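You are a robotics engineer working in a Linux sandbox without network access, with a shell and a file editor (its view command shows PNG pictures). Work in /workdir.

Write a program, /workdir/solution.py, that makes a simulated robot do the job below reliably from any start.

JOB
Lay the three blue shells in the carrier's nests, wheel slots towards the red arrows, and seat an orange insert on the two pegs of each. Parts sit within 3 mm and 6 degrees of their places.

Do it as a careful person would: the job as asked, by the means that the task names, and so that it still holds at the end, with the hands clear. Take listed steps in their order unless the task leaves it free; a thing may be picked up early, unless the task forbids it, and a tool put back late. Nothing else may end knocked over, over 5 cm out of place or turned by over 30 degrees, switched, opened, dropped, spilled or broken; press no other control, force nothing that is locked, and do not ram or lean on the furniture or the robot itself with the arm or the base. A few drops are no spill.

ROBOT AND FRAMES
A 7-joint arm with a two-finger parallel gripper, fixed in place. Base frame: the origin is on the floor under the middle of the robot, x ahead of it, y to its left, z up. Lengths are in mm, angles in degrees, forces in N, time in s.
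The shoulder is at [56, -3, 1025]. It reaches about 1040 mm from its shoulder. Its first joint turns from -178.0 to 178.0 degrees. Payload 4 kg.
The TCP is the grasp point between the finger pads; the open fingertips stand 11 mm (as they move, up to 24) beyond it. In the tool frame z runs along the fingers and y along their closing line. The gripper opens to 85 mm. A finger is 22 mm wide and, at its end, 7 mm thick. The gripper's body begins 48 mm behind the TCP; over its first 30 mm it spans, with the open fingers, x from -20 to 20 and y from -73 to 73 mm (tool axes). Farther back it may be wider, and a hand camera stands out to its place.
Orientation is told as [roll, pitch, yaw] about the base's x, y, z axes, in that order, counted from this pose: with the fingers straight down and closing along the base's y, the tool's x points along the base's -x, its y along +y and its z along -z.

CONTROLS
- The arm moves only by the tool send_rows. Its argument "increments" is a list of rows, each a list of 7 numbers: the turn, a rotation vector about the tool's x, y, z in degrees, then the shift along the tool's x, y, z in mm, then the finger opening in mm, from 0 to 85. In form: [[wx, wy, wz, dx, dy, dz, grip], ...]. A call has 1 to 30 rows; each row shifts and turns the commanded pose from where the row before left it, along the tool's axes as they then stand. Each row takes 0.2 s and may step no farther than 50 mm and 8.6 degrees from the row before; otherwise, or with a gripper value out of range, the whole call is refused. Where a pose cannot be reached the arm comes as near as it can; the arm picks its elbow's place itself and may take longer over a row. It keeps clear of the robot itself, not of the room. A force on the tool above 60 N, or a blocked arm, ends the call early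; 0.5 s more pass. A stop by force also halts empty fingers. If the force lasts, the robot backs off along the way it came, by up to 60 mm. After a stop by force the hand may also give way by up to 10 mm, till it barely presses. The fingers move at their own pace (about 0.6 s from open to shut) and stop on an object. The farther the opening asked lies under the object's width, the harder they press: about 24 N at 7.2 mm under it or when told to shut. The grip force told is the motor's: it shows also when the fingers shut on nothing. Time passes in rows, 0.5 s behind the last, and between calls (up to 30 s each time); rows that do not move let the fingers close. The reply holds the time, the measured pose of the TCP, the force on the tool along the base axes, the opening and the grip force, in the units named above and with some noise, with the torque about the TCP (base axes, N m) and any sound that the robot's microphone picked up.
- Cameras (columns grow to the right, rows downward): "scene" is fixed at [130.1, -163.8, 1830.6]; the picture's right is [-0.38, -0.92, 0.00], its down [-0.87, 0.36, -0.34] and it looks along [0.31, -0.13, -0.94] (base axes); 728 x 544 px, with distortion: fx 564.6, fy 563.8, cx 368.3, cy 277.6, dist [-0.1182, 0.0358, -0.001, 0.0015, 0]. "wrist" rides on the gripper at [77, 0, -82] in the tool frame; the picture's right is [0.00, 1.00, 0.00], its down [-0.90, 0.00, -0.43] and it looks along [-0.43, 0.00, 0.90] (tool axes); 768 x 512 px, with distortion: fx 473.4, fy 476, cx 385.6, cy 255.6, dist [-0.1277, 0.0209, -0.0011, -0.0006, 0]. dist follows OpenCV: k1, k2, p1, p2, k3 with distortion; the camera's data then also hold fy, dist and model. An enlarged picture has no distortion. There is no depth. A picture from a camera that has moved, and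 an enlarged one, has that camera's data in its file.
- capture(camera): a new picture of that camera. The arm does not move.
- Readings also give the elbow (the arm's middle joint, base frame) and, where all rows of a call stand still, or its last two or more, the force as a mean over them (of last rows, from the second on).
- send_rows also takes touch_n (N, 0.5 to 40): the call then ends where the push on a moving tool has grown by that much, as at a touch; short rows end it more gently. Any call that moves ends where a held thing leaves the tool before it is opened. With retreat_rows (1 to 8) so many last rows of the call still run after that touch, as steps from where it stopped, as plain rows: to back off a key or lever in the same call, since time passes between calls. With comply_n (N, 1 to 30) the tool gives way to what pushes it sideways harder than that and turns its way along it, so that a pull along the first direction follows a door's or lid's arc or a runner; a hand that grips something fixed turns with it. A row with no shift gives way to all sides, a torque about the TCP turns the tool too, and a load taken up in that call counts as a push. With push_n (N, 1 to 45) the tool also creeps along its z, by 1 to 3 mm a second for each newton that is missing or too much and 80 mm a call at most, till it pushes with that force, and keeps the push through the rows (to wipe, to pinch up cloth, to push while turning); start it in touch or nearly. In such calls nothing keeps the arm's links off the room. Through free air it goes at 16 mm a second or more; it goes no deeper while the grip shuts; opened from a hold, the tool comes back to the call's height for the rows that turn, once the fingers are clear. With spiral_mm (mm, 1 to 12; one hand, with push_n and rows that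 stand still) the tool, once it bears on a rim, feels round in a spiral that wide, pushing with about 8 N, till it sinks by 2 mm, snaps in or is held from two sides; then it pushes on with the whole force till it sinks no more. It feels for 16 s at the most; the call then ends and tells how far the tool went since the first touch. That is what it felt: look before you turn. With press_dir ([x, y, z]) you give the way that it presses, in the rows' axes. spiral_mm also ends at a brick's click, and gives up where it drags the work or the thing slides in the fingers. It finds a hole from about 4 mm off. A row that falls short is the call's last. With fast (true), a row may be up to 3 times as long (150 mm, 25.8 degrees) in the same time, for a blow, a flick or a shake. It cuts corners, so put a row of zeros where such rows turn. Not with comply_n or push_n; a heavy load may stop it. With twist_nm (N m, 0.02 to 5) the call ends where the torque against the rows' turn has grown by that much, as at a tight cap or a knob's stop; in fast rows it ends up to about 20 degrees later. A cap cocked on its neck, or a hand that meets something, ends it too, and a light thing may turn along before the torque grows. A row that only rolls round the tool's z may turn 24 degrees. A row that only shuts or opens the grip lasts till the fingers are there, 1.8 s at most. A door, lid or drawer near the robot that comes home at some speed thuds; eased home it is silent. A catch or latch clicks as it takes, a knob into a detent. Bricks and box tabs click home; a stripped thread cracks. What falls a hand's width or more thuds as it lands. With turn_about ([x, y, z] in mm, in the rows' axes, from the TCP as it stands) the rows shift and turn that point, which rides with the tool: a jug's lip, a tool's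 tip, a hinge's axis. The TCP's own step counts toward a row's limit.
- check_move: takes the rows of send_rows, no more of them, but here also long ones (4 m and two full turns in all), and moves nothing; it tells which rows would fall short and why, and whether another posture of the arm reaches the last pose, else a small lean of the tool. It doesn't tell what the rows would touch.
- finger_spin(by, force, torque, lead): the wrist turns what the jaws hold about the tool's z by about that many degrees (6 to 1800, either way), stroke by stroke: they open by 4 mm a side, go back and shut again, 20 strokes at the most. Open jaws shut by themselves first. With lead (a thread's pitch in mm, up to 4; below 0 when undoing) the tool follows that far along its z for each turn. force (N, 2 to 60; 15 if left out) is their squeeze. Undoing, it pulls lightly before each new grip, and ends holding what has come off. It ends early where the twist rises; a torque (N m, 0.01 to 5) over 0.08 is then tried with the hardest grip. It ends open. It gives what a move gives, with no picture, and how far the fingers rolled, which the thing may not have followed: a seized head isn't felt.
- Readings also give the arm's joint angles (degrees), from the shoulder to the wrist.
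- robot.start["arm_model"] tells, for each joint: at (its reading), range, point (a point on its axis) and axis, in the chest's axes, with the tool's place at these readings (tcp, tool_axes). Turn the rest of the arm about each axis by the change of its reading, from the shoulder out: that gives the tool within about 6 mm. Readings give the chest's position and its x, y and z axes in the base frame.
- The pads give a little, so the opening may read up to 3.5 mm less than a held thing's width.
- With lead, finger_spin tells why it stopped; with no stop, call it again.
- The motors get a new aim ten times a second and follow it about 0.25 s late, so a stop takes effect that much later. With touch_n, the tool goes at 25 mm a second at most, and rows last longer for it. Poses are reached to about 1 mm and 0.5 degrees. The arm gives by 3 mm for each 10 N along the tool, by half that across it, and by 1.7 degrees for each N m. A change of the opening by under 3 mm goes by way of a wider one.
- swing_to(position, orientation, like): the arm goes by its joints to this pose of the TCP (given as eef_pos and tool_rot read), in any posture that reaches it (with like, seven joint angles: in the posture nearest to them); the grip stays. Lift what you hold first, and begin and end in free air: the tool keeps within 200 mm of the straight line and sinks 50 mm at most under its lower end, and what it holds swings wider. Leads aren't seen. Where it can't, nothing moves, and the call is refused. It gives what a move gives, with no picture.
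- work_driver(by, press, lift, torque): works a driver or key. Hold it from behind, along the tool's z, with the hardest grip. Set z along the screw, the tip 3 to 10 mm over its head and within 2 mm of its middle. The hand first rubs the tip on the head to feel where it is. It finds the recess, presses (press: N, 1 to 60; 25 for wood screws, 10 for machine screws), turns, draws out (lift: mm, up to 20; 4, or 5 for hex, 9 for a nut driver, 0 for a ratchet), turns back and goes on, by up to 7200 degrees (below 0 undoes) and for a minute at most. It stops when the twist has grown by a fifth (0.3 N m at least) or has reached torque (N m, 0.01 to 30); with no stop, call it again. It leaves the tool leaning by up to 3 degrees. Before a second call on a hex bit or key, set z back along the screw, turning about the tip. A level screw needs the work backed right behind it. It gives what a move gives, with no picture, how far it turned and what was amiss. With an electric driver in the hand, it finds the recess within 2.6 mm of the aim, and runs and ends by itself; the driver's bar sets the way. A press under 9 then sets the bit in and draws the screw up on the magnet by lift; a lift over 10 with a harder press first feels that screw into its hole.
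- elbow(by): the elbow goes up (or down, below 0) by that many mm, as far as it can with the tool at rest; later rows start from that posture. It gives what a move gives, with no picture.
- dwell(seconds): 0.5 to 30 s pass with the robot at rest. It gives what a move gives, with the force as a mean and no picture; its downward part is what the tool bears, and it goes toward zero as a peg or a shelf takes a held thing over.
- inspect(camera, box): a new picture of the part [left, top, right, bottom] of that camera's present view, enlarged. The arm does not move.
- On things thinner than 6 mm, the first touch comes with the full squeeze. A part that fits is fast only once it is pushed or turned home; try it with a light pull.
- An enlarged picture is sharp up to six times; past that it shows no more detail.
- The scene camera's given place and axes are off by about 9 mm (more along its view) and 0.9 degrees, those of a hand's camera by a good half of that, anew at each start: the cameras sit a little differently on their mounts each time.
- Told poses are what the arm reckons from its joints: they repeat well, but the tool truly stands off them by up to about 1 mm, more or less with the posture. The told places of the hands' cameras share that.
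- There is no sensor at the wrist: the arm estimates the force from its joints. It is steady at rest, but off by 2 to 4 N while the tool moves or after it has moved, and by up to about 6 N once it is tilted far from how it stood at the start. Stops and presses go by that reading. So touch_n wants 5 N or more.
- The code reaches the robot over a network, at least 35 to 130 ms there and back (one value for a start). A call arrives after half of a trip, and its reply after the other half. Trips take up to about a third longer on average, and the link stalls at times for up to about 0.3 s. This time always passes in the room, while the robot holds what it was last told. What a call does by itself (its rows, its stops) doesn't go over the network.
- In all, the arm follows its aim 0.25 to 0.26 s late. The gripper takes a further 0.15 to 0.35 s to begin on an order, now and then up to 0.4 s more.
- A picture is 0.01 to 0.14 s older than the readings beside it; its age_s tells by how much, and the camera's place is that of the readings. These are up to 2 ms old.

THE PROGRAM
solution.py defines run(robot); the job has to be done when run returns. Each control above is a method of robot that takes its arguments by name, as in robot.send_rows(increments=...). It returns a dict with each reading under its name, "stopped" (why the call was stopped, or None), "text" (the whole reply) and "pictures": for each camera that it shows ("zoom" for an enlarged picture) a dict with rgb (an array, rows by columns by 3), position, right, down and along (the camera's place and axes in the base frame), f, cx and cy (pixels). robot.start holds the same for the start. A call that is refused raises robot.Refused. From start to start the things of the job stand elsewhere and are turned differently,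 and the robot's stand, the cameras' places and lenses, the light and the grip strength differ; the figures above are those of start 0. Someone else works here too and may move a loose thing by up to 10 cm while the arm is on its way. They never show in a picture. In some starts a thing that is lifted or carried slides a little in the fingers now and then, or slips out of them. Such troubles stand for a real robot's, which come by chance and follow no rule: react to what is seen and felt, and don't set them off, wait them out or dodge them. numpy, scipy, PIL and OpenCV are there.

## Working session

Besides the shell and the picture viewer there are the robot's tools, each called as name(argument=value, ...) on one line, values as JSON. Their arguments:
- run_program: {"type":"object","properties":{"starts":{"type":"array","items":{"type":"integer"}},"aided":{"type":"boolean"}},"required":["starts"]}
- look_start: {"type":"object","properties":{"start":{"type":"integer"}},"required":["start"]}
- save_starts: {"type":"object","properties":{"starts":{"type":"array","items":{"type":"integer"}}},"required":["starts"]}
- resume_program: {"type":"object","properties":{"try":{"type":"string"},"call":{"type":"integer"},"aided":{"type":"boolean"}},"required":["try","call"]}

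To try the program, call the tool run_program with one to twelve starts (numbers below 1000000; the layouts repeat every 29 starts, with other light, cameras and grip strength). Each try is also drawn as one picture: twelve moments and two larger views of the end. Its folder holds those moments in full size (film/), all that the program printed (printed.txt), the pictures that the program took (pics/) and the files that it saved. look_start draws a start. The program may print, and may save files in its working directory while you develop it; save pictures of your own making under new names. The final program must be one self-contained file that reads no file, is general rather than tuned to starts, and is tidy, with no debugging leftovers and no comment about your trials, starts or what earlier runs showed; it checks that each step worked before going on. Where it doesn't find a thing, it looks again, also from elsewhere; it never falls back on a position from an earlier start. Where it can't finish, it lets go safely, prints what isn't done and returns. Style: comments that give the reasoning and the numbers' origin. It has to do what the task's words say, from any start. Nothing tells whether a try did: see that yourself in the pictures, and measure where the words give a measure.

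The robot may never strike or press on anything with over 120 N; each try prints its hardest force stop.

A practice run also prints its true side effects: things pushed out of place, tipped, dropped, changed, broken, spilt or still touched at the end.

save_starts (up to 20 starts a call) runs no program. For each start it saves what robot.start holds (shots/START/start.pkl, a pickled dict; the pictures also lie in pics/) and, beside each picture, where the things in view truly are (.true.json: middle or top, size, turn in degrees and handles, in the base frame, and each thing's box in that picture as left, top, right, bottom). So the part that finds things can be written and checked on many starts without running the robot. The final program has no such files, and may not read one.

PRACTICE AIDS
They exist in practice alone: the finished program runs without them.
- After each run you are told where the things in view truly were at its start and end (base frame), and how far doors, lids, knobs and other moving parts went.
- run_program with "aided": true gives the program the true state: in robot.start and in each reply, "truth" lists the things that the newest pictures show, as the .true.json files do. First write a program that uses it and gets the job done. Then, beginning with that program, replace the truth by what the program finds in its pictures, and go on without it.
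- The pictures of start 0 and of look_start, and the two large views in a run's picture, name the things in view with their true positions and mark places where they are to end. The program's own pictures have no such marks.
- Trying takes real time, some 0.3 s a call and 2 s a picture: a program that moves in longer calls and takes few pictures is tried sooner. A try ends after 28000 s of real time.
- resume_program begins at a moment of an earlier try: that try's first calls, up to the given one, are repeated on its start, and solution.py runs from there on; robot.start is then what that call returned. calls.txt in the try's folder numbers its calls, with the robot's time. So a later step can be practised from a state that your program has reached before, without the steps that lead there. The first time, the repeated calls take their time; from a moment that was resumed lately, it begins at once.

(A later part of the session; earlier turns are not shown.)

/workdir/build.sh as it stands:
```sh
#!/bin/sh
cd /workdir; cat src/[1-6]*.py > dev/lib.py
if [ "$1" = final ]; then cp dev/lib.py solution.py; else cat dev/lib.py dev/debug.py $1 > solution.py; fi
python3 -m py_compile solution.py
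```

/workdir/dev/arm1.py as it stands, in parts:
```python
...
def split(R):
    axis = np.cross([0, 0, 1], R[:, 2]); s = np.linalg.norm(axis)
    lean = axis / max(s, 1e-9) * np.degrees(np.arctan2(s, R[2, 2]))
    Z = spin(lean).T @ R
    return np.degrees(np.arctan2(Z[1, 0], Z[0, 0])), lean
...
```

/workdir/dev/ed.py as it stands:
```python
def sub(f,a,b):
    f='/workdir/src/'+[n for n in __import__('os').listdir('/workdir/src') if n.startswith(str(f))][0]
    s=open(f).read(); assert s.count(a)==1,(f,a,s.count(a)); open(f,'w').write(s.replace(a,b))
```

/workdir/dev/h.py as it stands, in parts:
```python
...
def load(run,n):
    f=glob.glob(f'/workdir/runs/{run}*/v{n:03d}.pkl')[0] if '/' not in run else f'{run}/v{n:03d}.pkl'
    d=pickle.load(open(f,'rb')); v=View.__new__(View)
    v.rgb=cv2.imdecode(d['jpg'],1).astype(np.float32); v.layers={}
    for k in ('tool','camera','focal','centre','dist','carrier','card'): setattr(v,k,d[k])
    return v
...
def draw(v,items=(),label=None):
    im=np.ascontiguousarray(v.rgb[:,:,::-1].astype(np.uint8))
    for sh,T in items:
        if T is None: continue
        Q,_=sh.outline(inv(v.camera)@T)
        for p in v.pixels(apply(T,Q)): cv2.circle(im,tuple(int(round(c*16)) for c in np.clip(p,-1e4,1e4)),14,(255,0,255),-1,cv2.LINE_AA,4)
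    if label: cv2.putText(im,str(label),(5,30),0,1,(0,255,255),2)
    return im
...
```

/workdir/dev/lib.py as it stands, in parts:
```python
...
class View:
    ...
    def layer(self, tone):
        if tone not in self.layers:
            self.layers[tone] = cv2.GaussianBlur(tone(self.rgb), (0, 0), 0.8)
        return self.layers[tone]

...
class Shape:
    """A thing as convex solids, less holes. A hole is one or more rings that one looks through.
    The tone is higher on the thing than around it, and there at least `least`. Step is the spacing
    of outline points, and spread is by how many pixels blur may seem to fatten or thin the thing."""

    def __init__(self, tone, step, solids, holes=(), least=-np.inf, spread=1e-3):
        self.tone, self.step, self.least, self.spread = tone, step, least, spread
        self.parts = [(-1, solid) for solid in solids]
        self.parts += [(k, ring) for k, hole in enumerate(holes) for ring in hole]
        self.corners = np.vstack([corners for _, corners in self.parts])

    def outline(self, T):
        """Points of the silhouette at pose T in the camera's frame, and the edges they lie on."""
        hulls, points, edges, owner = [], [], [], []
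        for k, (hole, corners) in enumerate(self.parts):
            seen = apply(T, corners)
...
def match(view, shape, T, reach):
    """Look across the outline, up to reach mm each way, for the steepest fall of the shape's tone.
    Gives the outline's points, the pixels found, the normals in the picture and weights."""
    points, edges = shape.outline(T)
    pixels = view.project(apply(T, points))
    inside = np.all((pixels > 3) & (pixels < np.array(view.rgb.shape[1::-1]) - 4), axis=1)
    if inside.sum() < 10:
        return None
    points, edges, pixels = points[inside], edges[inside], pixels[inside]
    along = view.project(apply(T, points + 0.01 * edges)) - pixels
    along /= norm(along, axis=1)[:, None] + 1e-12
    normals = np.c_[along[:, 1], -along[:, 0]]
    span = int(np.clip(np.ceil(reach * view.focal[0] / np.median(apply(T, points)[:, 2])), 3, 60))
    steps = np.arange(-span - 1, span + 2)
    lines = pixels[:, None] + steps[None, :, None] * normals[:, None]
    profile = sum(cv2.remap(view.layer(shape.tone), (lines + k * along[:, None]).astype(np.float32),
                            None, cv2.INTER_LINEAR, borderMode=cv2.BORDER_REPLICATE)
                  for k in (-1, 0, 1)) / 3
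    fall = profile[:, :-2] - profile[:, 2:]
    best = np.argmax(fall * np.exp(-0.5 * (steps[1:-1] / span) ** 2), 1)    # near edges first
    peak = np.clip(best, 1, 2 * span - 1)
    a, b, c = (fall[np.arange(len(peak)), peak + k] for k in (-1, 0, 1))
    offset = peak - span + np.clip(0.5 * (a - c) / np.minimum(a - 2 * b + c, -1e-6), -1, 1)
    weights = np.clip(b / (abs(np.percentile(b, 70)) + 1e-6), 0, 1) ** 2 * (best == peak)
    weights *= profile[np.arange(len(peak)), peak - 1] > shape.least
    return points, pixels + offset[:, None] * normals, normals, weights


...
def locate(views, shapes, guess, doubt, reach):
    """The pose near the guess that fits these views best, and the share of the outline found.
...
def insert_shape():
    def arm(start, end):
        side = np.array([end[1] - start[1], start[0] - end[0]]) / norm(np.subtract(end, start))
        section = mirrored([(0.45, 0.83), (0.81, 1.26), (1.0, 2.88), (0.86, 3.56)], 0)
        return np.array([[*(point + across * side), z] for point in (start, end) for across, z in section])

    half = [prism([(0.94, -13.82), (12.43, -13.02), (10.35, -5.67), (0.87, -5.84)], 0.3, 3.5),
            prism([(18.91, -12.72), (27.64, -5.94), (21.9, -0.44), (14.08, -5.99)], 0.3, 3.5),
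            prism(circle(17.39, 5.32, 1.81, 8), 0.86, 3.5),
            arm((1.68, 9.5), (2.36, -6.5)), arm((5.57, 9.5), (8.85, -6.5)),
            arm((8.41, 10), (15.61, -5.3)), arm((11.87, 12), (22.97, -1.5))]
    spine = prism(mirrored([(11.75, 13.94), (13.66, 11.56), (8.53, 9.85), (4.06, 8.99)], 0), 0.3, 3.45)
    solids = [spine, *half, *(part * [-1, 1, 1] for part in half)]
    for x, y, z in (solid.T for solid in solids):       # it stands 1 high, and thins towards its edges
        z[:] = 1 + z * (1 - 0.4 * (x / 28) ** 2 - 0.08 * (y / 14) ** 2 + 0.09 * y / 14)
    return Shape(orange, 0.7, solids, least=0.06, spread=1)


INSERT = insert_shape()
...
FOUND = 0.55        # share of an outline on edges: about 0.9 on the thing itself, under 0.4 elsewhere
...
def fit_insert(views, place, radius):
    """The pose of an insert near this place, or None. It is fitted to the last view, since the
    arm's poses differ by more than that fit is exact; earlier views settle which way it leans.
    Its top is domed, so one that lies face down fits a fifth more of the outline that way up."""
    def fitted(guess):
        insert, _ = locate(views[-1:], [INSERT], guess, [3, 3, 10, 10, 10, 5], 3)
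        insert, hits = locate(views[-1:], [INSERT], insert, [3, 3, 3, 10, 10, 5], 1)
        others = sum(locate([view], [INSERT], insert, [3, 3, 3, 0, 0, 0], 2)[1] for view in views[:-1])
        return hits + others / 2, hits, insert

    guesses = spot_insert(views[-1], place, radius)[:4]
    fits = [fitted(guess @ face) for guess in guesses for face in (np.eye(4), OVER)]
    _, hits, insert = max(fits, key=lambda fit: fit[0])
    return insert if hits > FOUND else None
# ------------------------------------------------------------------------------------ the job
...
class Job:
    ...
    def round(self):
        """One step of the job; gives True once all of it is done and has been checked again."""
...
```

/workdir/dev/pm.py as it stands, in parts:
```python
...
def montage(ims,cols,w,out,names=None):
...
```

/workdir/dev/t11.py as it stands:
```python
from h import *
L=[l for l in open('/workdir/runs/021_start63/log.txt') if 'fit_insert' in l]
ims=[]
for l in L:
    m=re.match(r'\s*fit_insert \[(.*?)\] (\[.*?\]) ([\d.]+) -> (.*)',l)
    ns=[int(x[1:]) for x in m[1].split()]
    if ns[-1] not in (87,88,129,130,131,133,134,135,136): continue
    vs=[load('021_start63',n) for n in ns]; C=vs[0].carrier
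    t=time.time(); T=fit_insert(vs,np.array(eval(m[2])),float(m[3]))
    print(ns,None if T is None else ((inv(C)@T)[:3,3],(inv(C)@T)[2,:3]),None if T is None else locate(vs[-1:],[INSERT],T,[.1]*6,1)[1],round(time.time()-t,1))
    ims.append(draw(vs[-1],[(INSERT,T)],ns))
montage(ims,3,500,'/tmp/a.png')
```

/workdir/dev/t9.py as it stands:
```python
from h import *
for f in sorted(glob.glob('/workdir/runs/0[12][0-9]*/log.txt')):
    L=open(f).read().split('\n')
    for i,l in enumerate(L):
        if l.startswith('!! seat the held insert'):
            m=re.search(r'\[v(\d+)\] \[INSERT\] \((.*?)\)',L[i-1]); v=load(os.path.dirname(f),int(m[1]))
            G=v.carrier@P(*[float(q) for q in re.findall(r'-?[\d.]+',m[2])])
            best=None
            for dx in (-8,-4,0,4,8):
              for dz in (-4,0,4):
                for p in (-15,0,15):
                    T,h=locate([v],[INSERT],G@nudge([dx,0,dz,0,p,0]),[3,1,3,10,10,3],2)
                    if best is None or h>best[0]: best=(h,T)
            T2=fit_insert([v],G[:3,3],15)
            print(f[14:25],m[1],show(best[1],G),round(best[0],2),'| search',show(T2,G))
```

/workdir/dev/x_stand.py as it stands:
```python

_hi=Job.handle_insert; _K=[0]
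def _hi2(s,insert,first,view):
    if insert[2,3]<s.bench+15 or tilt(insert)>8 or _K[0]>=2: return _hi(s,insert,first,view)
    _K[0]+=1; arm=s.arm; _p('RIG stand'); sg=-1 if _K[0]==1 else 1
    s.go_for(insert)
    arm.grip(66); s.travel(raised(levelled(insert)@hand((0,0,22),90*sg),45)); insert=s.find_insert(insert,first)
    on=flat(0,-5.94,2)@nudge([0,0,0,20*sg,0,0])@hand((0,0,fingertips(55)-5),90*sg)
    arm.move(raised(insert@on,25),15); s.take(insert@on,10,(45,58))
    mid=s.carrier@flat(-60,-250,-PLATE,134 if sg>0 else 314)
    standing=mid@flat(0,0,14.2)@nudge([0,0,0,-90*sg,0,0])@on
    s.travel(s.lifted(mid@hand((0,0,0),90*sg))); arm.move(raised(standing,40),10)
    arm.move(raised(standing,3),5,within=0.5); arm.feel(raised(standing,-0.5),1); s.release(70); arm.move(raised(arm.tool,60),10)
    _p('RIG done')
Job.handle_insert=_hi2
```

run_program(starts=[81,82])

```text
start 81: the program ran to its end; ended at 1297 s after 752 calls; force stops 0; side effects: none; picture: runs/027_start81/film.png
truly, at the start (base frame, mm): blue mouse shell middle [442.0, -245.0, 774.0], turned -8.0 degrees; orange button insert middle [438.0, 210.0, 780.0], turned -88.0 degrees; blue mouse shell middle [518.0, -394.0, 774.0], turned 12.0 degrees; orange button insert middle [484.0, 219.0, 778.0], turned -89.0 degrees; blue mouse shell middle [486.0, -577.0, 774.0], turned -67.0 degrees; orange button insert middle [562.0, 210.0, 780.0], turned -89.0 degrees
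truly, at the end (base frame, mm): blue mouse shell middle [505.0, 76.0, 786.0], turned 0.0 degrees; orange button insert middle [438.0, -279.0, 774.0], turned -46.0 degrees; blue mouse shell middle [504.0, -25.0, 786.0], turned 0.0 degrees; orange button insert middle [505.0, 76.0, 776.0], turned 0.0 degrees; blue mouse shell middle [505.0, -125.0, 786.0], turned 0.0 degrees; orange button insert middle [443.0, -277.0, 774.0], turned 134.0 degrees; scorched mouse shell middle [680.0, 300.0, 774.0], turned 62.0 degrees; new scroll wheel middle [506.0, 420.0, 781.0], turned -90.0 degrees; instruction card middle [630.0, 590.0, 835.0], turned -90.0 degrees; mouse shell middle [895.0, 169.0, 777.0], turned 25.0 degrees; parts tote middle [965.0, 355.0, 833.0], turned 171.0 degrees; leaflet middle [677.0, 0.0, 902.0], turned -90.0 degrees; mouse shell middle [930.0, 113.0, 797.0], turned 24.0 degrees; small desk mat middle [994.0, 273.0, 761.0], turned 90.0 degrees; mouse shell middle [898.0, -8.0, 808.0], turned 105.0 degrees; shell carrier middle [505.0, -25.0, 769.0], turned -90.0 degrees
Setback: the fingers did not close on the part as they should
Setback: the arm was stopped: stopped in row 2: the held thing left the tool; the commanded pose is now the measured one
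Setback: no loose insert was found
Setback: no loose insert was found
Setback: the insert is not where it was
Setback: no loose insert was found
Setback: the insert is not where it was
Setback: no loose insert was found
Setback: no loose insert was found
Setback: no loose insert was found
Setback: the insert is not where it was
Setback: the insert is not where it was
Setback: the insert is not where it was
Setback: no loose insert was found
Setback: no loose insert was found
Setback: no loose insert was found
Setback: the insert is not where it was
Setback: the insert is not where it was
Setback: the insert is not where it was
Setback: no loose insert was found
Setback: the insert is not where it was
Setback: no loose insert was found
Setback: the insert is not where it was
Setback: no loose insert was found
Setback: no loose insert was found
Setback: no loose insert was found
Setback: the insert is not where it was
Setback: no loose insert was found
Setback: the insert is not where it was
Setback: no loose insert was found
Setback: no loose insert was found
Setback: no loose insert was found
Setback: the insert is not where it was
Setback: the insert is not where it was
Setback: no loose insert was found
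Setback: the insert is not where it was
Not done: 0 of the shells are not known to lie in their nests, and 2 of the inserts are not known to be seated.

start 82: the program ran to its end; ended at 383 s after 268 calls; force stops 0; side effects: none; picture: runs/027_start82/film.png
truly, at the start (base frame, mm): blue mouse shell middle [559.0, -306.0, 774.0], turned -156.0 degrees; orange button insert middle [488.0, 160.0, 780.0], turned -88.0 degrees; blue mouse shell middle [517.0, -459.0, 774.0], turned 0.0 degrees; orange button insert middle [551.0, 151.0, 780.0], turned -88.0 degrees; blue mouse shell middle [527.0, -600.0, 774.0], turned 179.0 degrees; orange button insert middle [612.0, 160.0, 780.0], turned -89.0 degrees; shell carrier middle [555.0, -75.0, 769.0], turned -90.0 degrees; leaflet middle [727.0, -50.0, 902.0], turned -90.0 degrees
truly, at the end (base frame, mm): blue mouse shell middle [555.0, 25.0, 786.0], turned 0.0 degrees; orange button insert middle [554.0, -75.0, 776.0], turned 0.0 degrees; blue mouse shell middle [554.0, -74.0, 786.0], turned 1.0 degrees; orange button insert middle [555.0, -174.0, 776.0], turned 0.0 degrees; blue mouse shell middle [555.0, -174.0, 786.0], turned 0.0 degrees; orange button insert middle [555.0, 26.0, 776.0], turned 0.0 degrees; shell carrier middle [555.0, -75.0, 769.0], turned -90.0 degrees; leaflet middle [727.0, -50.0, 902.0], turned -90.0 degrees; scorched mouse shell middle [730.0, 250.0, 774.0], turned 62.0 degrees; new scroll wheel middle [556.0, 370.0, 781.0], turned -90.0 degrees; mouse shell middle [911.0, -6.0, 774.0], turned 91.0 degrees; mouse shell middle [918.0, -11.0, 793.0], turned 107.0 degrees; mouse shell middle [948.0, -59.0, 808.0], turned 105.0 degrees; mouse shell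 middle [945.0, 118.0, 777.0], turned 25.0 degrees
Setback: the shell is not where it was
Setback: the arm was stopped: stopped in row 21: the held thing left the tool; the commanded pose is now the measured one
Setback: the arm was stopped: stopped in row 24: the held thing left the tool; the commanded pose is now the measured one
Done: three shells lie in the nests, each with an insert seated on its pegs.
```

```bash
cd /workdir/dev; for s in 81 82; do echo == $s;  grep -n 'RIG\|>> lay_over\|>> turn_over\|>> handle\|!!\|>> lay_flat' ../runs/027_start$s/log.txt | cut -c1-120; done
```

```text
== 81
121:RIG stand
137:RIG done
142:>> handle_insert  (-18.5 242.7 5.2 y-89.1 t-0.4,-37.3) v40 v39
148:>> lay_flat  (-18.9 243.5 4.5 y-89.2 t0.0,-37.6) [[0 -6 0] 0] (-18.3 330.7 -12.0 y-89.2 t0.0,0.0)
171:>> handle_insert  (-15.8 329.0 -11.4 y-89.8 t0.2,-0.1) v44 v43
182:!! take the fingers did not close on the part as they should
188:>> handle_insert  (-97.4 371.5 -10.5 y-106.6 t-0.0,-0.9) v47 v46
201:!! move the arm was stopped: stopped in row 2: the held thing left the tool; the commanded pose is now the measured 
222:>> handle_insert  (-85.2 368.5 -11.3 y-106.9 t0.0,-1.0) v56 v55
256:RIG stand
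272:RIG done
282:!! insert_round no loose insert was found
294:!! insert_round no loose insert was found
304:>> handle_insert  (167.9 345.1 17.6 y144.3 t-1.1,24.8) v88 v87
309:!! handle_insert the insert is not where it was
323:!! insert_round no loose insert was found
333:>> handle_insert  (173.6 348.9 6.9 y-59.5 t-40.8,78.0) v103 v102
338:!! handle_insert the insert is not where it was
354:!! insert_round no loose insert was found
366:!! insert_round no loose insert was found
378:!! insert_round no loose insert was found
388:>> handle_insert  (180.1 350.7 -2.1 y117.3 t36.4,-81.5) v134 v133
396:!! handle_insert the insert is not where it was
409:>> handle_insert  (177.3 352.8 0.3 y-42.4 t-3.5,22.8) v141 v140
415:!! handle_insert the insert is not where it was
427:>> handle_insert  (177.3 353.4 1.2 y-41.0 t-4.5,25.3) v148 v147
433:!! handle_insert the insert is not where it was
447:!! insert_round no loose insert was found
459:!! insert_round no loose insert was found
471:!! insert_round no loose insert was found
481:>> handle_insert  (175.6 352.8 0.8 y111.4 t33.3,-83.3) v179 v178
487:!! handle_insert the insert is not where it was
499:>> handle_insert  (171.3 347.2 11.5 y-60.1 t-39.9,76.4) v186 v185
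506:!! handle_insert the insert is not where it was
518:>> handle_insert  (176.0 352.5 1.8 y-40.4 t-4.8,25.8) v193 v192
524:!! handle_insert the insert is not where it was
538:!! insert_round no loose insert was found
548:>> handle_insert  (175.8 349.8 3.2 y-62.6 t-39.3,80.6) v208 v207
554:!! handle_insert the insert is not where it was
568:!! insert_round no loose insert was found
578:>> handle_insert  (174.5 348.0 7.2 y-64.3 t-39.2,80.2) v223 v222
585:!! handle_insert the insert is not where it was
601:!! insert_round no loose insert was found
613:!! insert_round no loose insert was found
625:!! insert_round no loose insert was found
635:>> handle_insert  (176.4 349.2 5.7 y116.6 t40.7,-79.6) v254 v253
643:!! handle_insert the insert is not where it was
659:!! insert_round no loose insert was found
669:>> handle_insert  (172.9 348.1 9.9 y-62.8 t-39.7,78.4) v269 v268
676:!! handle_insert the insert is not where it was
691:!! insert_round no loose insert was found
703:!! insert_round no loose insert was found
715:!! insert_round no loose insert was found
725:>> handle_insert  (171.5 348.4 19.4 y-60.1 t-41.5,77.1) v300 v299
730:!! handle_insert the insert is not where it was
740:>> handle_insert  (169.3 345.9 14.2 y145.3 t-1.8,25.3) v307 v306
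745:!! handle_insert the insert is not where it was
757:!! insert_round no loose insert was found
767:>> handle_insert  (175.5 350.6 10.8 y-59.2 t-41.5,76.5) v322 v321
772:!! handle_insert the insert is not where it was
== 82
23:!! lay_shell the shell is not where it was
132:RIG stand
142:!! move the arm was stopped: stopped in row 21: the held thing left the tool; the commanded pose is now the measured
162:RIG stand
172:!! move the arm was stopped: stopped in row 24: the held thing left the tool; the commanded pose is now the measured
192:>> handle_insert  (57.2 234.3 6.7 y-88.8 t0.4,0.8) v59 v58
226:>> handle_insert  (-44.8 -230.9 -6.8 y-28.6 t6.8,4.1) v70 v69
261:>> handle_insert  (-43.5 -212.0 -10.2 y34.5 t0.1,0.4) v81 v80
```

```bash
cd /workdir/dev; sed -n '272,310p' ../runs/027_start81/log.txt | grep 'fit_insert' | cut -c1-150; cat > t12.py <<'E'
from h import *
L=[l for l in open('/workdir/runs/027_start81/log.txt') if 'fit_insert' in l]
ims=[];k=0
for l in L:
    m=re.match(r'\s*fit_insert \[(.*?)\] (\[.*?\]) ([\d.]+) -> (.*)',l)
    ns=[int(x[1:]) for x in m[1].split()]
    if not(70<=ns[-1]<=77 or ns[-1] in (88,89,103,104,134,141)): continue
    vs=[load('027_start81',n) for n in ns]; C=vs[0].carrier
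    T=fit_insert(vs,np.array(eval(m[2])),float(m[3]))
    print(ns,None if T is None else ((inv(C)@T)[:3,3],(inv(C)@T)[2,:3]),None if T is None else locate(vs[-1:],[INSERT],T,[.1]*6,1)[1])
    ims.append(draw(vs[-1],[(INSERT,T)],ns))
montage(ims[:12],4,400,'/tmp/a.png')
E
python3 t12.py
```

```text
    fit_insert [v68] [680.1, 330.4, 774.1] 30.71 -> None
    fit_insert [v70] [441.1, -278.5, 774.1] 28.33 -> None
    fit_insert [v72] [682.7, 325.9, 774.1] 27.65 -> None
    fit_insert [v74] [440.7, -278.1, 774.1] 28.25 -> None
    fit_insert [v76] [681.3, 328.8, 774.1] 31.25 -> None
    fit_insert [v78] [441.0, -278.2, 774.1] 28.64 -> None
    fit_insert [v80] [684.3, 326.2, 774.1] 27.65 -> None
    fit_insert [v82] [440.4, -278.1, 774.1] 28.04 -> None
    fit_insert [v84] [680.6, 330.6, 774.1] 30.80 -> None
    fit_insert [v86] [441.0, -278.3, 774.1] 28.39 -> None
    fit_insert [v88] [684.8, 326.8, 774.1] 27.65 -> (169.8 345.2 21.7 y144.3 t-1.1,24.8)
    fit_insert [v88 v89] [671.5, 320.9, 788.7] 15 -> None
[70] None None
[72] None None
[74] None None
[76] None None
[88] (array([170.42, 345.36,  20.5 ]), array([-0.33,  0.26, -0.91])) 0.5604395604395604
[88, 89] None None
[103] (array([173.16, 349.18,  15.76]), array([ 0.02, -1.  , -0.04])) 0.5607064017660044
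[103, 104] None None
[134] (array([171.95, 347.59,  12.34]), array([-0.  ,  0.47,  0.89])) 0.5821205821205822
[141] (array([179.15, 353.12,   4.33]), array([ 0.24, -0.3 , -0.92])) 0.5658747300215983
```

View /tmp/a.png

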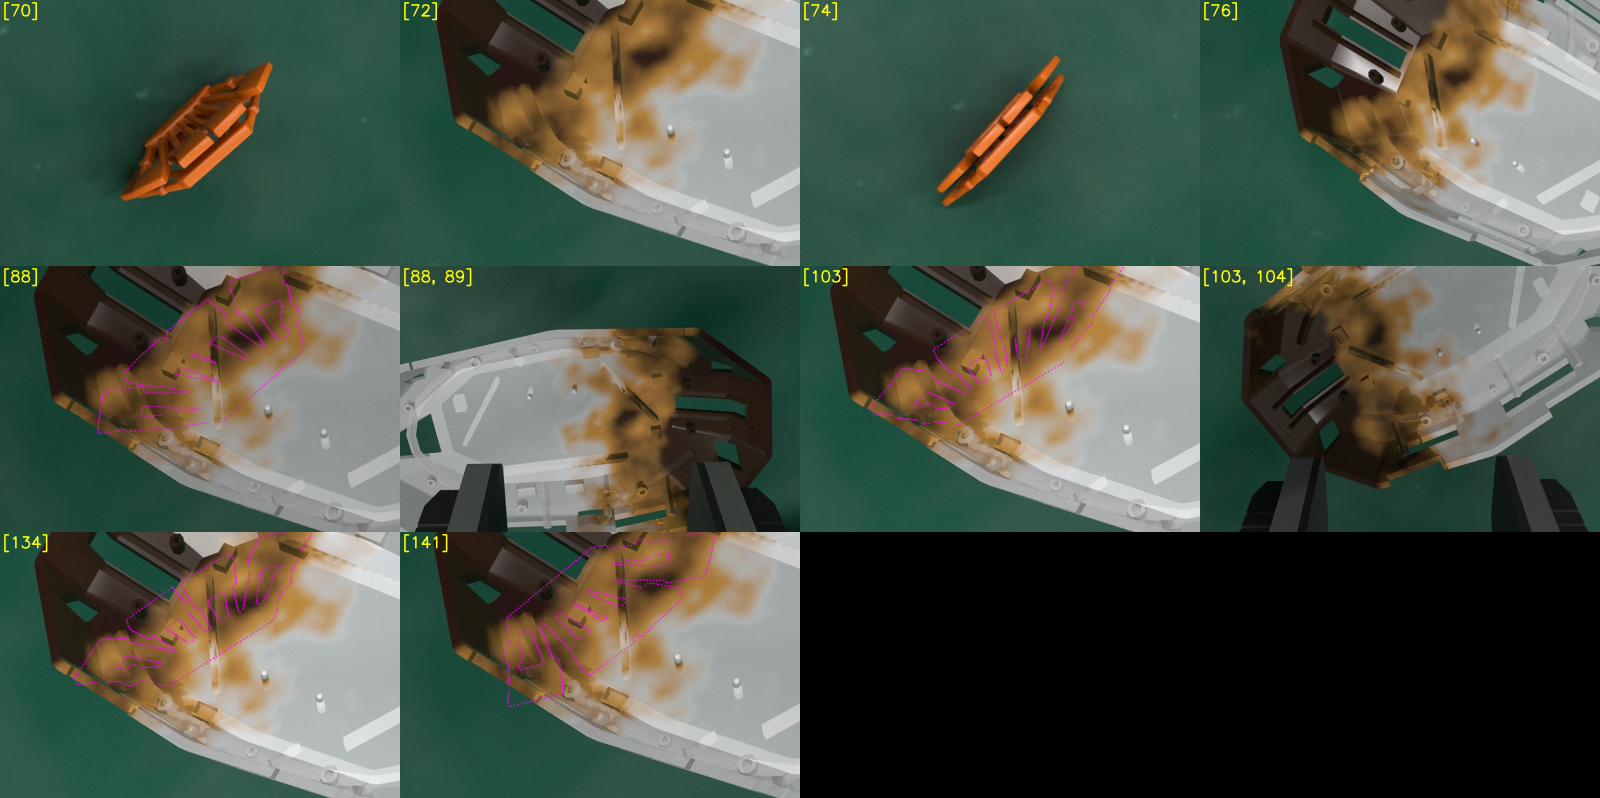

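```bash
cd /workdir/dev; cat > t13.py <<'E'
from h import *
from multiprocessing import Pool
cv2.setNumThreads(1)
def falls(v,T):
    T=inv(v.camera)@T
    p,px,n,w=match(v,INSERT,T,0.35)
    mm=v.focal[0]/T[2,3]
    S=lambda q: cv2.remap(v.layer(orange),q[:,None].astype(np.float32),None,cv2.INTER_LINEAR)[:,0]
    return S(px-n)-S(px+n),mm
def job(a):
    run,l=a
    m=re.match(r'\s*fit_insert \[(.*?)\] (\[.*?\]) ?([\d.]*) -> (.*)',l)
    vs=[load(run,int(x[1:])) for x in m[1].split()][-1:]; C=vs[0].carrier
    lib.FOUND=0
    T=lib.fit_insert(vs,np.array(eval(m[2])),float(m[3] or 20))
    if T is None: return None
    try: f,mm=falls(vs[0],T)
    except Exception: return None
    return (round(float(np.median(f)),3),round(locate(vs,[INSERT],T,[.1]*6,1)[1],2),run[-11:],m[1],np.percentile(f,[10,25,75]).round(3).tolist(),round(mm,1),(inv(C)@T)[:3,3].round().tolist())
if __name__=='__main__':
    A=[]
    for f in sorted(glob.glob('/workdir/runs/0[12][0-9]*/log.txt')):
        if int(f[14:17])<14: continue
        Q=[l for l in open(f) if re.match(r'\s*fit_insert \[v\d+',l)]
        N=[l for l in Q if 'None' in l]
        A+=[(os.path.dirname(f),l) for l in Q[:4]+N[:3]]
    print(len(A))
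    with Pool(2) as p: R=sorted(r for r in p.map(job,A) if r)
    for r in R[:60]: print(*r)
E
time python3 t13.py
```

```text
175
0.003 0.37 /018_start0 v70 [-0.0, 0.001, 0.007] 7.3 [179.0, 353.0, 5.0]
0.003 0.38 020_start68 v66 [-0.0, 0.001, 0.007] 6.8 [181.0, 345.0, 7.0]
0.003 0.4 /017_start0 v69 [0.0, 0.002, 0.007] 7.2 [173.0, 357.0, 6.0]
0.003 0.4 /018_start0 v82 [-0.0, 0.001, 0.008] 7.4 [173.0, 350.0, 10.0]
0.003 0.4 026_start80 v67 [-0.0, 0.001, 0.007] 7.7 [173.0, 351.0, 9.0]
0.003 0.41 /017_start0 v75 [0.0, 0.002, 0.008] 7.2 [174.0, 360.0, 2.0]
0.003 0.41 /018_start0 v74 [-0.0, 0.001, 0.007] 7.2 [177.0, 351.0, 10.0]
0.003 0.41 020_start68 v74 [0.0, 0.001, 0.006] 6.8 [180.0, 340.0, 2.0]
0.003 0.41 026_start80 v61 [-0.0, 0.001, 0.008] 7.8 [174.0, 351.0, 13.0]
0.003 0.43 026_start80 v78 [-0.0, 0.001, 0.007] 7.7 [172.0, 351.0, 9.0]
0.003 0.44 016_start63 v150 [0.0, 0.001, 0.006] 8.0 [174.0, 365.0, -8.0]
0.003 0.47 016_start63 v145 [0.0, 0.002, 0.007] 8.2 [174.0, 365.0, -8.0]
0.004 0.37 019_start73 v55 [0.001, 0.002, 0.009] 5.2 [178.0, 342.0, 6.0]
0.004 0.41 019_start73 v63 [0.0, 0.002, 0.01] 5.2 [180.0, 342.0, 5.0]
0.004 0.46 020_start70 v73 [0.001, 0.002, 0.008] 8.7 [172.0, 363.0, -2.0]
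0.004 0.48 016_start61 v75 [-0.0, 0.002, 0.009] 8.1 [172.0, 348.0, 13.0]
0.004 0.5 016_start61 v81 [0.001, 0.002, 0.008] 7.5 [179.0, 347.0, -1.0]
0.004 0.52 027_start81 v72 [0.001, 0.003, 0.007] 9.3 [170.0, 344.0, 21.0]
0.005 0.32 019_start71 v77 [0.001, 0.002, 0.011] 5.5 [182.0, 338.0, 7.0]
0.005 0.34 019_start71 v69 [0.001, 0.003, 0.01] 5.4 [180.0, 337.0, 4.0]
0.005 0.45 016_start63 v140 [0.001, 0.002, 0.014] 8.5 [174.0, 365.0, 11.0]
0.005 0.45 020_start69 v66 [0.001, 0.003, 0.01] 7.0 [173.0, 362.0, -1.0]
0.005 0.46 020_start69 v74 [0.001, 0.003, 0.009] 7.2 [175.0, 347.0, 10.0]
0.005 0.48 026_start79 v68 [0.001, 0.003, 0.008] 6.7 [180.0, 338.0, 6.0]
0.005 0.48 026_start79 v74 [0.001, 0.003, 0.008] 6.8 [182.0, 339.0, 2.0]
0.005 0.48 027_start82 v79 [0.001, 0.003, 0.011] 7.7 [173.0, 350.0, 9.0]
0.005 0.49 020_start69 v87 [0.001, 0.003, 0.01] 7.3 [173.0, 357.0, 6.0]
0.005 0.52 027_start81 v68 [0.001, 0.003, 0.008] 7.2 [178.0, 342.0, 8.0]
0.005 0.52 027_start82 v68 [0.001, 0.003, 0.008] 7.9 [174.0, 342.0, 21.0]
0.005 0.55 016_start61 v78 [0.002, 0.003, 0.008] 9.3 [173.0, 353.0, 15.0]
0.006 0.48 018_start65 v72 [0.001, 0.004, 0.012] 7.6 [171.0, 355.0, 8.0]
0.006 0.52 018_start65 v75 [0.001, 0.003, 0.011] 7.9 [173.0, 362.0, 4.0]
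0.007 0.47 020_start70 v65 [0.001, 0.003, 0.014] 8.3 [173.0, 362.0, 10.0]
0.007 0.48 018_start65 v78 [0.002, 0.003, 0.013] 7.5 [174.0, 363.0, -5.0]
0.047 0.45 027_start81 v70 [0.01, 0.02, 0.195] 6.5 [-59.0, -250.0, 5.0]
0.11 0.96 015_start33 v57 [0.084, 0.099, 0.12] 6.7 [-66.0, 235.0, 6.0]
0.112 0.97 020_start70 v41 v42 [0.087, 0.099, 0.125] 6.2 [-67.0, 235.0, 6.0]
0.115 0.97 021_start76 v37 v38 [0.084, 0.097, 0.125] 6.2 [-66.0, 234.0, 6.0]
0.115 0.97 021_start76 v49 v50 [0.083, 0.096, 0.126] 6.2 [-4.0, 235.0, 7.0]
0.116 0.97 015_start33 v57 v58 [0.093, 0.105, 0.128] 6.1 [-67.0, 235.0, 6.0]
0.118 0.97 021_start76 v49 [0.103, 0.111, 0.126] 5.1 [-4.0, 235.0, 6.0]
0.118 0.98 016_start64 v56 v57 [0.087, 0.1, 0.128] 6.2 [-5.0, 234.0, 7.0]
0.119 0.93 020_start70 v41 [0.098, 0.111, 0.125] 6.6 [-66.0, 235.0, 7.0]
0.119 0.97 016_start64 v47 [0.091, 0.108, 0.126] 6.6 [-65.0, 235.0, 7.0]
0.119 0.97 016_start64 v47 v48 [0.087, 0.102, 0.129] 6.2 [-67.0, 235.0, 7.0]
0.119 0.97 021_start77 v45 v46 [0.101, 0.111, 0.129] 5.9 [7.0, 221.0, 5.0]
0.119 0.98 021_start77 v36 v37 [0.089, 0.103, 0.131] 6.2 [-67.0, 234.0, 7.0]
0.119 0.99 020_start70 v47 [0.106, 0.112, 0.124] 6.5 [-5.0, 234.0, 7.0]
0.119 0.99 021_start76 v37 [0.103, 0.114, 0.125] 5.1 [-66.0, 235.0, 6.0]
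0.121 0.99 027_start81 v40 v41 [0.089, 0.106, 0.133] 6.2 [-19.0, 243.0, 5.0]
0.123 0.97 /015_start0 v36 v37 [0.096, 0.106, 0.143] 6.2 [-65.0, 232.0, 7.0]
0.123 0.97 016_start59 v42 v43 [0.092, 0.108, 0.136] 6.2 [-67.0, 235.0, 7.0]
0.123 0.98 016_start59 v42 [0.104, 0.116, 0.13] 6.6 [-67.0, 235.0, 7.0]
0.123 0.98 016_start59 v51 v52 [0.089, 0.105, 0.135] 6.1 [-5.0, 235.0, 6.0]
0.123 0.98 016_start65 v40 v41 [0.088, 0.102, 0.139] 6.1 [-6.0, 228.0, 7.0]
0.123 0.99 021_start77 v45 [0.097, 0.116, 0.13] 6.5 [7.0, 221.0, 6.0]
0.124 0.97 /014_start0 v38 v39 [0.094, 0.106, 0.143] 6.2 [-67.0, 232.0, 7.0]
0.124 0.97 /017_start0 v41 v42 [0.094, 0.107, 0.143] 6.2 [-66.0, 231.0, 7.0]
0.124 0.97 019_start73 v37 [0.097, 0.113, 0.137] 5.1 [-4.0, 235.0, 6.0]
0.124 0.98 /018_start0 v42 v43 [0.095, 0.107, 0.142] 6.2 [-66.0, 232.0, 7.0]
real	3m37.690s
user	7m8.547s
sys	0m0.231s
```

```bash
cd /workdir/dev; python3 - <<'E'
from ed import sub
sub(2,'''    The tone is higher on the thing than around it, and there at least `least`. Step is the spacing
    of outline points, and spread is by how many pixels blur may seem to fatten or thin the thing."""

    def __init__(self, tone, step, solids, holes=(), least=-np.inf, spread=1e-3):
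        self.tone, self.step, self.least, self.spread = tone, step, least, spread
''','''    The tone is at least `least` on the thing, and falls by `sharp` or more over two pixels of its
    edge. Step is the spacing of outline points, and spread is by how many pixels blur may seem to
    fatten or thin the thing."""

    def __init__(self, tone, step, solids, holes=(), least=-np.inf, sharp=-np.inf, spread=1e-3):
        self.tone, self.step, self.least, self.sharp, self.spread = tone, step, least, sharp, spread
''')
sub(2,'''    weights *= profile[np.arange(len(peak)), peak - 1] > shape.least
''','''    weights *= (profile[np.arange(len(peak)), peak - 1] > shape.least) & (b > shape.sharp)
''')
sub(3,'''    return Shape(orange, 0.7, solids, least=0.06, spread=1)
''','''    # Its edges fall by 0.08 or more; those of a scorch mark, of much the same colour, by 0.015.
    return Shape(orange, 0.7, solids, least=0.06, sharp=0.03, spread=1)
''')
sub(5,'''    return insert if hits > FOUND else None''','''    return insert if hits > 0.45 else None      # one that lies on another shows but half its outline
''')
E
sed -i 's/mid=s.carrier@flat(-60,-250,-PLATE/mid=s.carrier@flat(-60+45*(sg>0),-250-45*(sg>0),-PLATE/' x_stand.py; cd ..; ./build.sh dev/x_stand.py; cd dev; python3 t12.py; python3 t11.py; python3 t9.py
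```

```text
[70] None None
[72] None None
[74] None None
[76] None None
[88] None None
[88, 89] None None
[103] None None
[103, 104] None None
[134] None None
[141] None None
[87] (array([-37.79, 335.4 ,   3.  ]), array([ 0.05,  1.  , -0.01])) 0.8476190476190476 2.5
[87, 88] (array([-37.27, 336.05,   3.01]), array([ 0.05,  1.  , -0.01])) 0.9026548672566371 2.3
[129] (array([-107.76,  280.74,    4.45]), array([-0.14, -0.99, -0.02])) 0.8947368421052632 2.5
[130] (array([-37.27, 335.69,   3.27]), array([ 0.05,  1.  , -0.01])) 0.873015873015873 2.3
[130, 131] (array([-36.62, 336.14,   2.52]), array([ 0.05,  1.  , -0.01])) 0.8951965065502183 2.4
[133] (array([-107.23,  280.24,    4.45]), array([-0.15, -0.99, -0.02])) 0.8894230769230769 2.3
[134] None None 2.3
[135] (array([-36.71, 335.42,   3.13]), array([ 0.05,  1.  , -0.01])) 0.8634920634920635 2.3
[135, 136] (array([-36.7 , 336.37,   2.71]), array([ 0.05,  1.  , -0.01])) 0.9017857142857143 2.2
016_start60 76 (-3.95 0.35 -0.62 y0.1 t-0.2,-0.3) 0.92 | search (-3.92 0.35 -0.65 y0.1 t-0.2,-0.3)
016_start61 54 (-8.41 -0.04 -1.36 y-0.7 t-0.1,2.5) 0.89 | search (-8.42 -0.04 -1.38 y-0.7 t-0.1,2.5)
020_start69 79 (-5.09 -0.98 1.01 y0.2 t1.5,1.9) 0.89 | search (-5.09 -0.98 1.01 y0.2 t1.5,1.9)
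021_start63 93 (-5.12 -0.02 -0.43 y0.4 t-0.0,4.1) 0.93 | search (-5.14 -0.02 -0.39 y0.4 t-0.0,4.1)
021_start63 108 (-5.63 -0.52 0.27 y0.3 t-1.6,3.8) 0.9 | search (-5.62 -0.52 0.29 y0.3 t-1.6,3.8)
021_start75 55 (-6.47 -0.18 -0.34 y0.0 t0.5,4.5) 0.88 | search (-6.45 -0.18 -0.32 y0.0 t0.5,4.5)
021_start78 57 (-8.58 -1.34 1.76 y0.3 t0.2,6.7) 0.9 | search (-8.57 -1.34 1.77 y0.3 t0.2,6.7)
021_start78 68 (-4.09 1.75 0.31 y0.0 t-1.0,2.3) 0.89 | search (-4.18 1.76 0.21 y0.1 t-1.0,2.4)
```

run_program(starts=[81,83])

```text
start 81: the program ran to its end; ended at 608 s after 387 calls; force stops 0; side effects: none; picture: runs/028_start81/film.png
truly, at the start (base frame, mm): blue mouse shell middle [442.0, -245.0, 774.0], turned -8.0 degrees; orange button insert middle [438.0, 210.0, 780.0], turned -88.0 degrees; blue mouse shell middle [518.0, -394.0, 774.0], turned 12.0 degrees; orange button insert middle [484.0, 219.0, 778.0], turned -89.0 degrees; blue mouse shell middle [486.0, -577.0, 774.0], turned -67.0 degrees; orange button insert middle [562.0, 210.0, 780.0], turned -89.0 degrees
truly, at the end (base frame, mm): blue mouse shell middle [504.0, 76.0, 786.0], turned 0.0 degrees; orange button insert middle [505.0, -24.0, 776.0], turned 1.0 degrees; blue mouse shell middle [504.0, -24.0, 786.0], turned 0.0 degrees; orange button insert middle [504.0, 76.0, 776.0], turned 1.0 degrees; blue mouse shell middle [505.0, -126.0, 786.0], turned 0.0 degrees; orange button insert middle [505.0, -126.0, 776.0], turned 0.0 degrees; shell carrier middle [505.0, -25.0, 769.0], turned -90.0 degrees; leaflet middle [677.0, 0.0, 902.0], turned -90.0 degrees; scorched mouse shell middle [680.0, 300.0, 774.0], turned 62.0 degrees; new scroll wheel middle [506.0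, 420.0, 781.0], turned -90.0 degrees; mouse shell middle [898.0, -8.0, 808.0], turned 105.0 degrees; mouse shell middle [895.0, 169.0, 777.0], turned 25.0 degrees
Setback: the arm was stopped: stopped in row 12: the held thing left the tool; the commanded pose is now the measured one
Setback: the insert is not where it was
Done: three shells lie in the nests, each with an insert seated on its pegs.

start 83: the program ran to its end; ended at 555 s after 344 calls; force stops 0; side effects: none; picture: runs/028_start83/film.png
truly, at the start (base frame, mm): blue mouse shell middle [418.0, -468.0, 774.0], turned -158.0 degrees; orange button insert middle [438.0, 110.0, 780.0], turned -88.0 degrees; blue mouse shell middle [578.0, -412.0, 774.0], turned -171.0 degrees; orange button insert middle [515.0, 97.0, 778.0], turned -94.0 degrees; blue mouse shell middle [480.0, -667.0, 774.0], turned 62.0 degrees; orange button insert middle [562.0, 110.0, 780.0], turned -89.0 degrees; leaflet middle [677.0, -100.0, 902.0], turned -90.0 degrees; shell carrier middle [505.0, -125.0, 769.0], turned -90.0 degrees; scorched mouse shell middle [680.0, 200.0, 774.0], turned 62.0 degrees
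truly, at the end (base frame, mm): blue mouse shell middle [505.0, -124.0, 786.0], turned 0.0 degrees; orange button insert middle [505.0, -124.0, 776.0], turned 1.0 degrees; blue mouse shell middle [504.0, -24.0, 786.0], turned 0.0 degrees; orange button insert middle [505.0, -24.0, 776.0], turned 0.0 degrees; blue mouse shell middle [505.0, -224.0, 786.0], turned 0.0 degrees; orange button insert middle [505.0, -224.0, 776.0], turned -1.0 degrees; shell carrier middle [505.0, -125.0, 769.0], turned -90.0 degrees; leaflet middle [677.0, -100.0, 902.0], turned -90.0 degrees; scorched mouse shell middle [680.0, 200.0, 774.0], turned 62.0 degrees; new scroll wheel middle [506.0, 320.0, 781.0], turned -90.0 degrees; mouse shell middle [809.0, -142.0, 782.0], turned 62.0 degrees; mouse shell middle [898.0, -108.0, 808.0], turned 105.0 degrees
Setback: there is no free place on the bench
Done: three shells lie in the nests, each with an insert seated on its pegs.
```

```bash
cd /workdir/dev; for s in 81 83; do echo == $s;  grep -n 'RIG\|>> lay_over\|>> turn_over\|>> handle\|!!\|>> lay_flat' ../runs/028_start$s/log.txt | cut -c1-120 | head -40; done
```

```text
== 81
108:!! move the arm was stopped: stopped in row 12: the held thing left the tool; the commanded pose is now the measured
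150:RIG stand
166:RIG done
171:>> handle_insert  (-18.8 242.8 5.6 y-89.1 t-0.3,-37.5) v49 v48
177:>> lay_flat  (-19.2 243.6 4.7 y-89.2 t-0.1,-37.5) [[0 -6 0] 0] (-18.7 330.8 -12.0 y-89.2 t0.0,0.0)
199:>> handle_insert  (-17.1 329.2 -11.0 y-89.5 t0.2,-0.2) v53 v52
233:RIG stand
249:RIG done
256:>> handle_insert  (-74.9 -262.2 -9.3 y131.3 t0.0,-0.7) v67 v66
262:>> turn_over  (-75.4 -262.5 -10.9 y131.0 t-0.3,0.5) [[0 0 0] 90]
266:>> lay_flat  (-75.4 -262.5 -10.9 y131.0 t-0.3,0.5) [[0 0 0] 90] (-60.1 -447.0 -12.0 y90.0 t0.0,0.0)
304:>> handle_insert  (-14.0 -293.9 4.6 y-47.1 t-61.2,65.3) v75 v74
310:>> lay_over  (-14.1 -294.3 2.5 y-47.3 t-61.3,65.4) [522.8, -282.8, 759.1]
332:>> handle_insert  (17.3 -244.5 -10.7 y-179.8 t1.1,0.2) v80 v79
338:!! handle_insert the insert is not where it was
346:>> handle_insert  (31.8 -338.6 -11.2 y-156.4 t0.4,0.3) v85 v84
385:>> handle_insert  (-76.8 -449.9 -9.7 y17.1 t0.6,0.6) v99 v98
== 83
117:RIG stand
133:RIG done
138:>> handle_insert  (10.7 222.2 6.1 y-90.3 t21.0,17.7) v39 v38
144:>> lay_flat  (9.8 222.7 4.6 y-90.0 t20.9,18.2) [[13 0 0] 90] (11.0 330.2 -12.0 y-90.0 t0.0,0.0)
165:>> handle_insert  (11.1 330.5 -11.3 y-90.6 t0.1,-0.1) v43 v42
198:RIG stand
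214:RIG done
220:>> handle_insert  (-73.1 -264.6 -8.5 y135.8 t-0.1,-0.6) v57 v56
226:>> turn_over  (-74.2 -265.2 -10.5 y135.6 t-0.6,0.2) [[0 0 0] 90]
229:!! free_spot there is no free place on the bench
237:>> handle_insert  (-13.8 -294.7 4.6 y-45.0 t-63.4,63.1) v63 v62
243:>> lay_over  (-15.0 -294.9 1.9 y135.3 t63.0,-62.9) [527.8, -387.5, 759.0]
265:>> handle_insert  (22.9 -250.7 -10.4 y-179.6 t1.0,0.2) v68 v67
300:>> handle_insert  (-73.1 -263.9 -8.3 y135.7 t0.2,-0.5) v79 v78
306:>> turn_over  (-74.0 -265.2 -10.3 y135.6 t-0.7,0.3) [[0 -6 0] 0]
310:>> lay_flat  (-74.0 -265.2 -10.3 y135.6 t-0.7,0.3) [[0 -6 0] 0] (-40.0 -335.0 -12.0 y90.0 t0.0,0.0)
347:>> handle_insert  (-56.5 -338.6 -9.8 y16.8 t0.6,0.5) v87 v86
```

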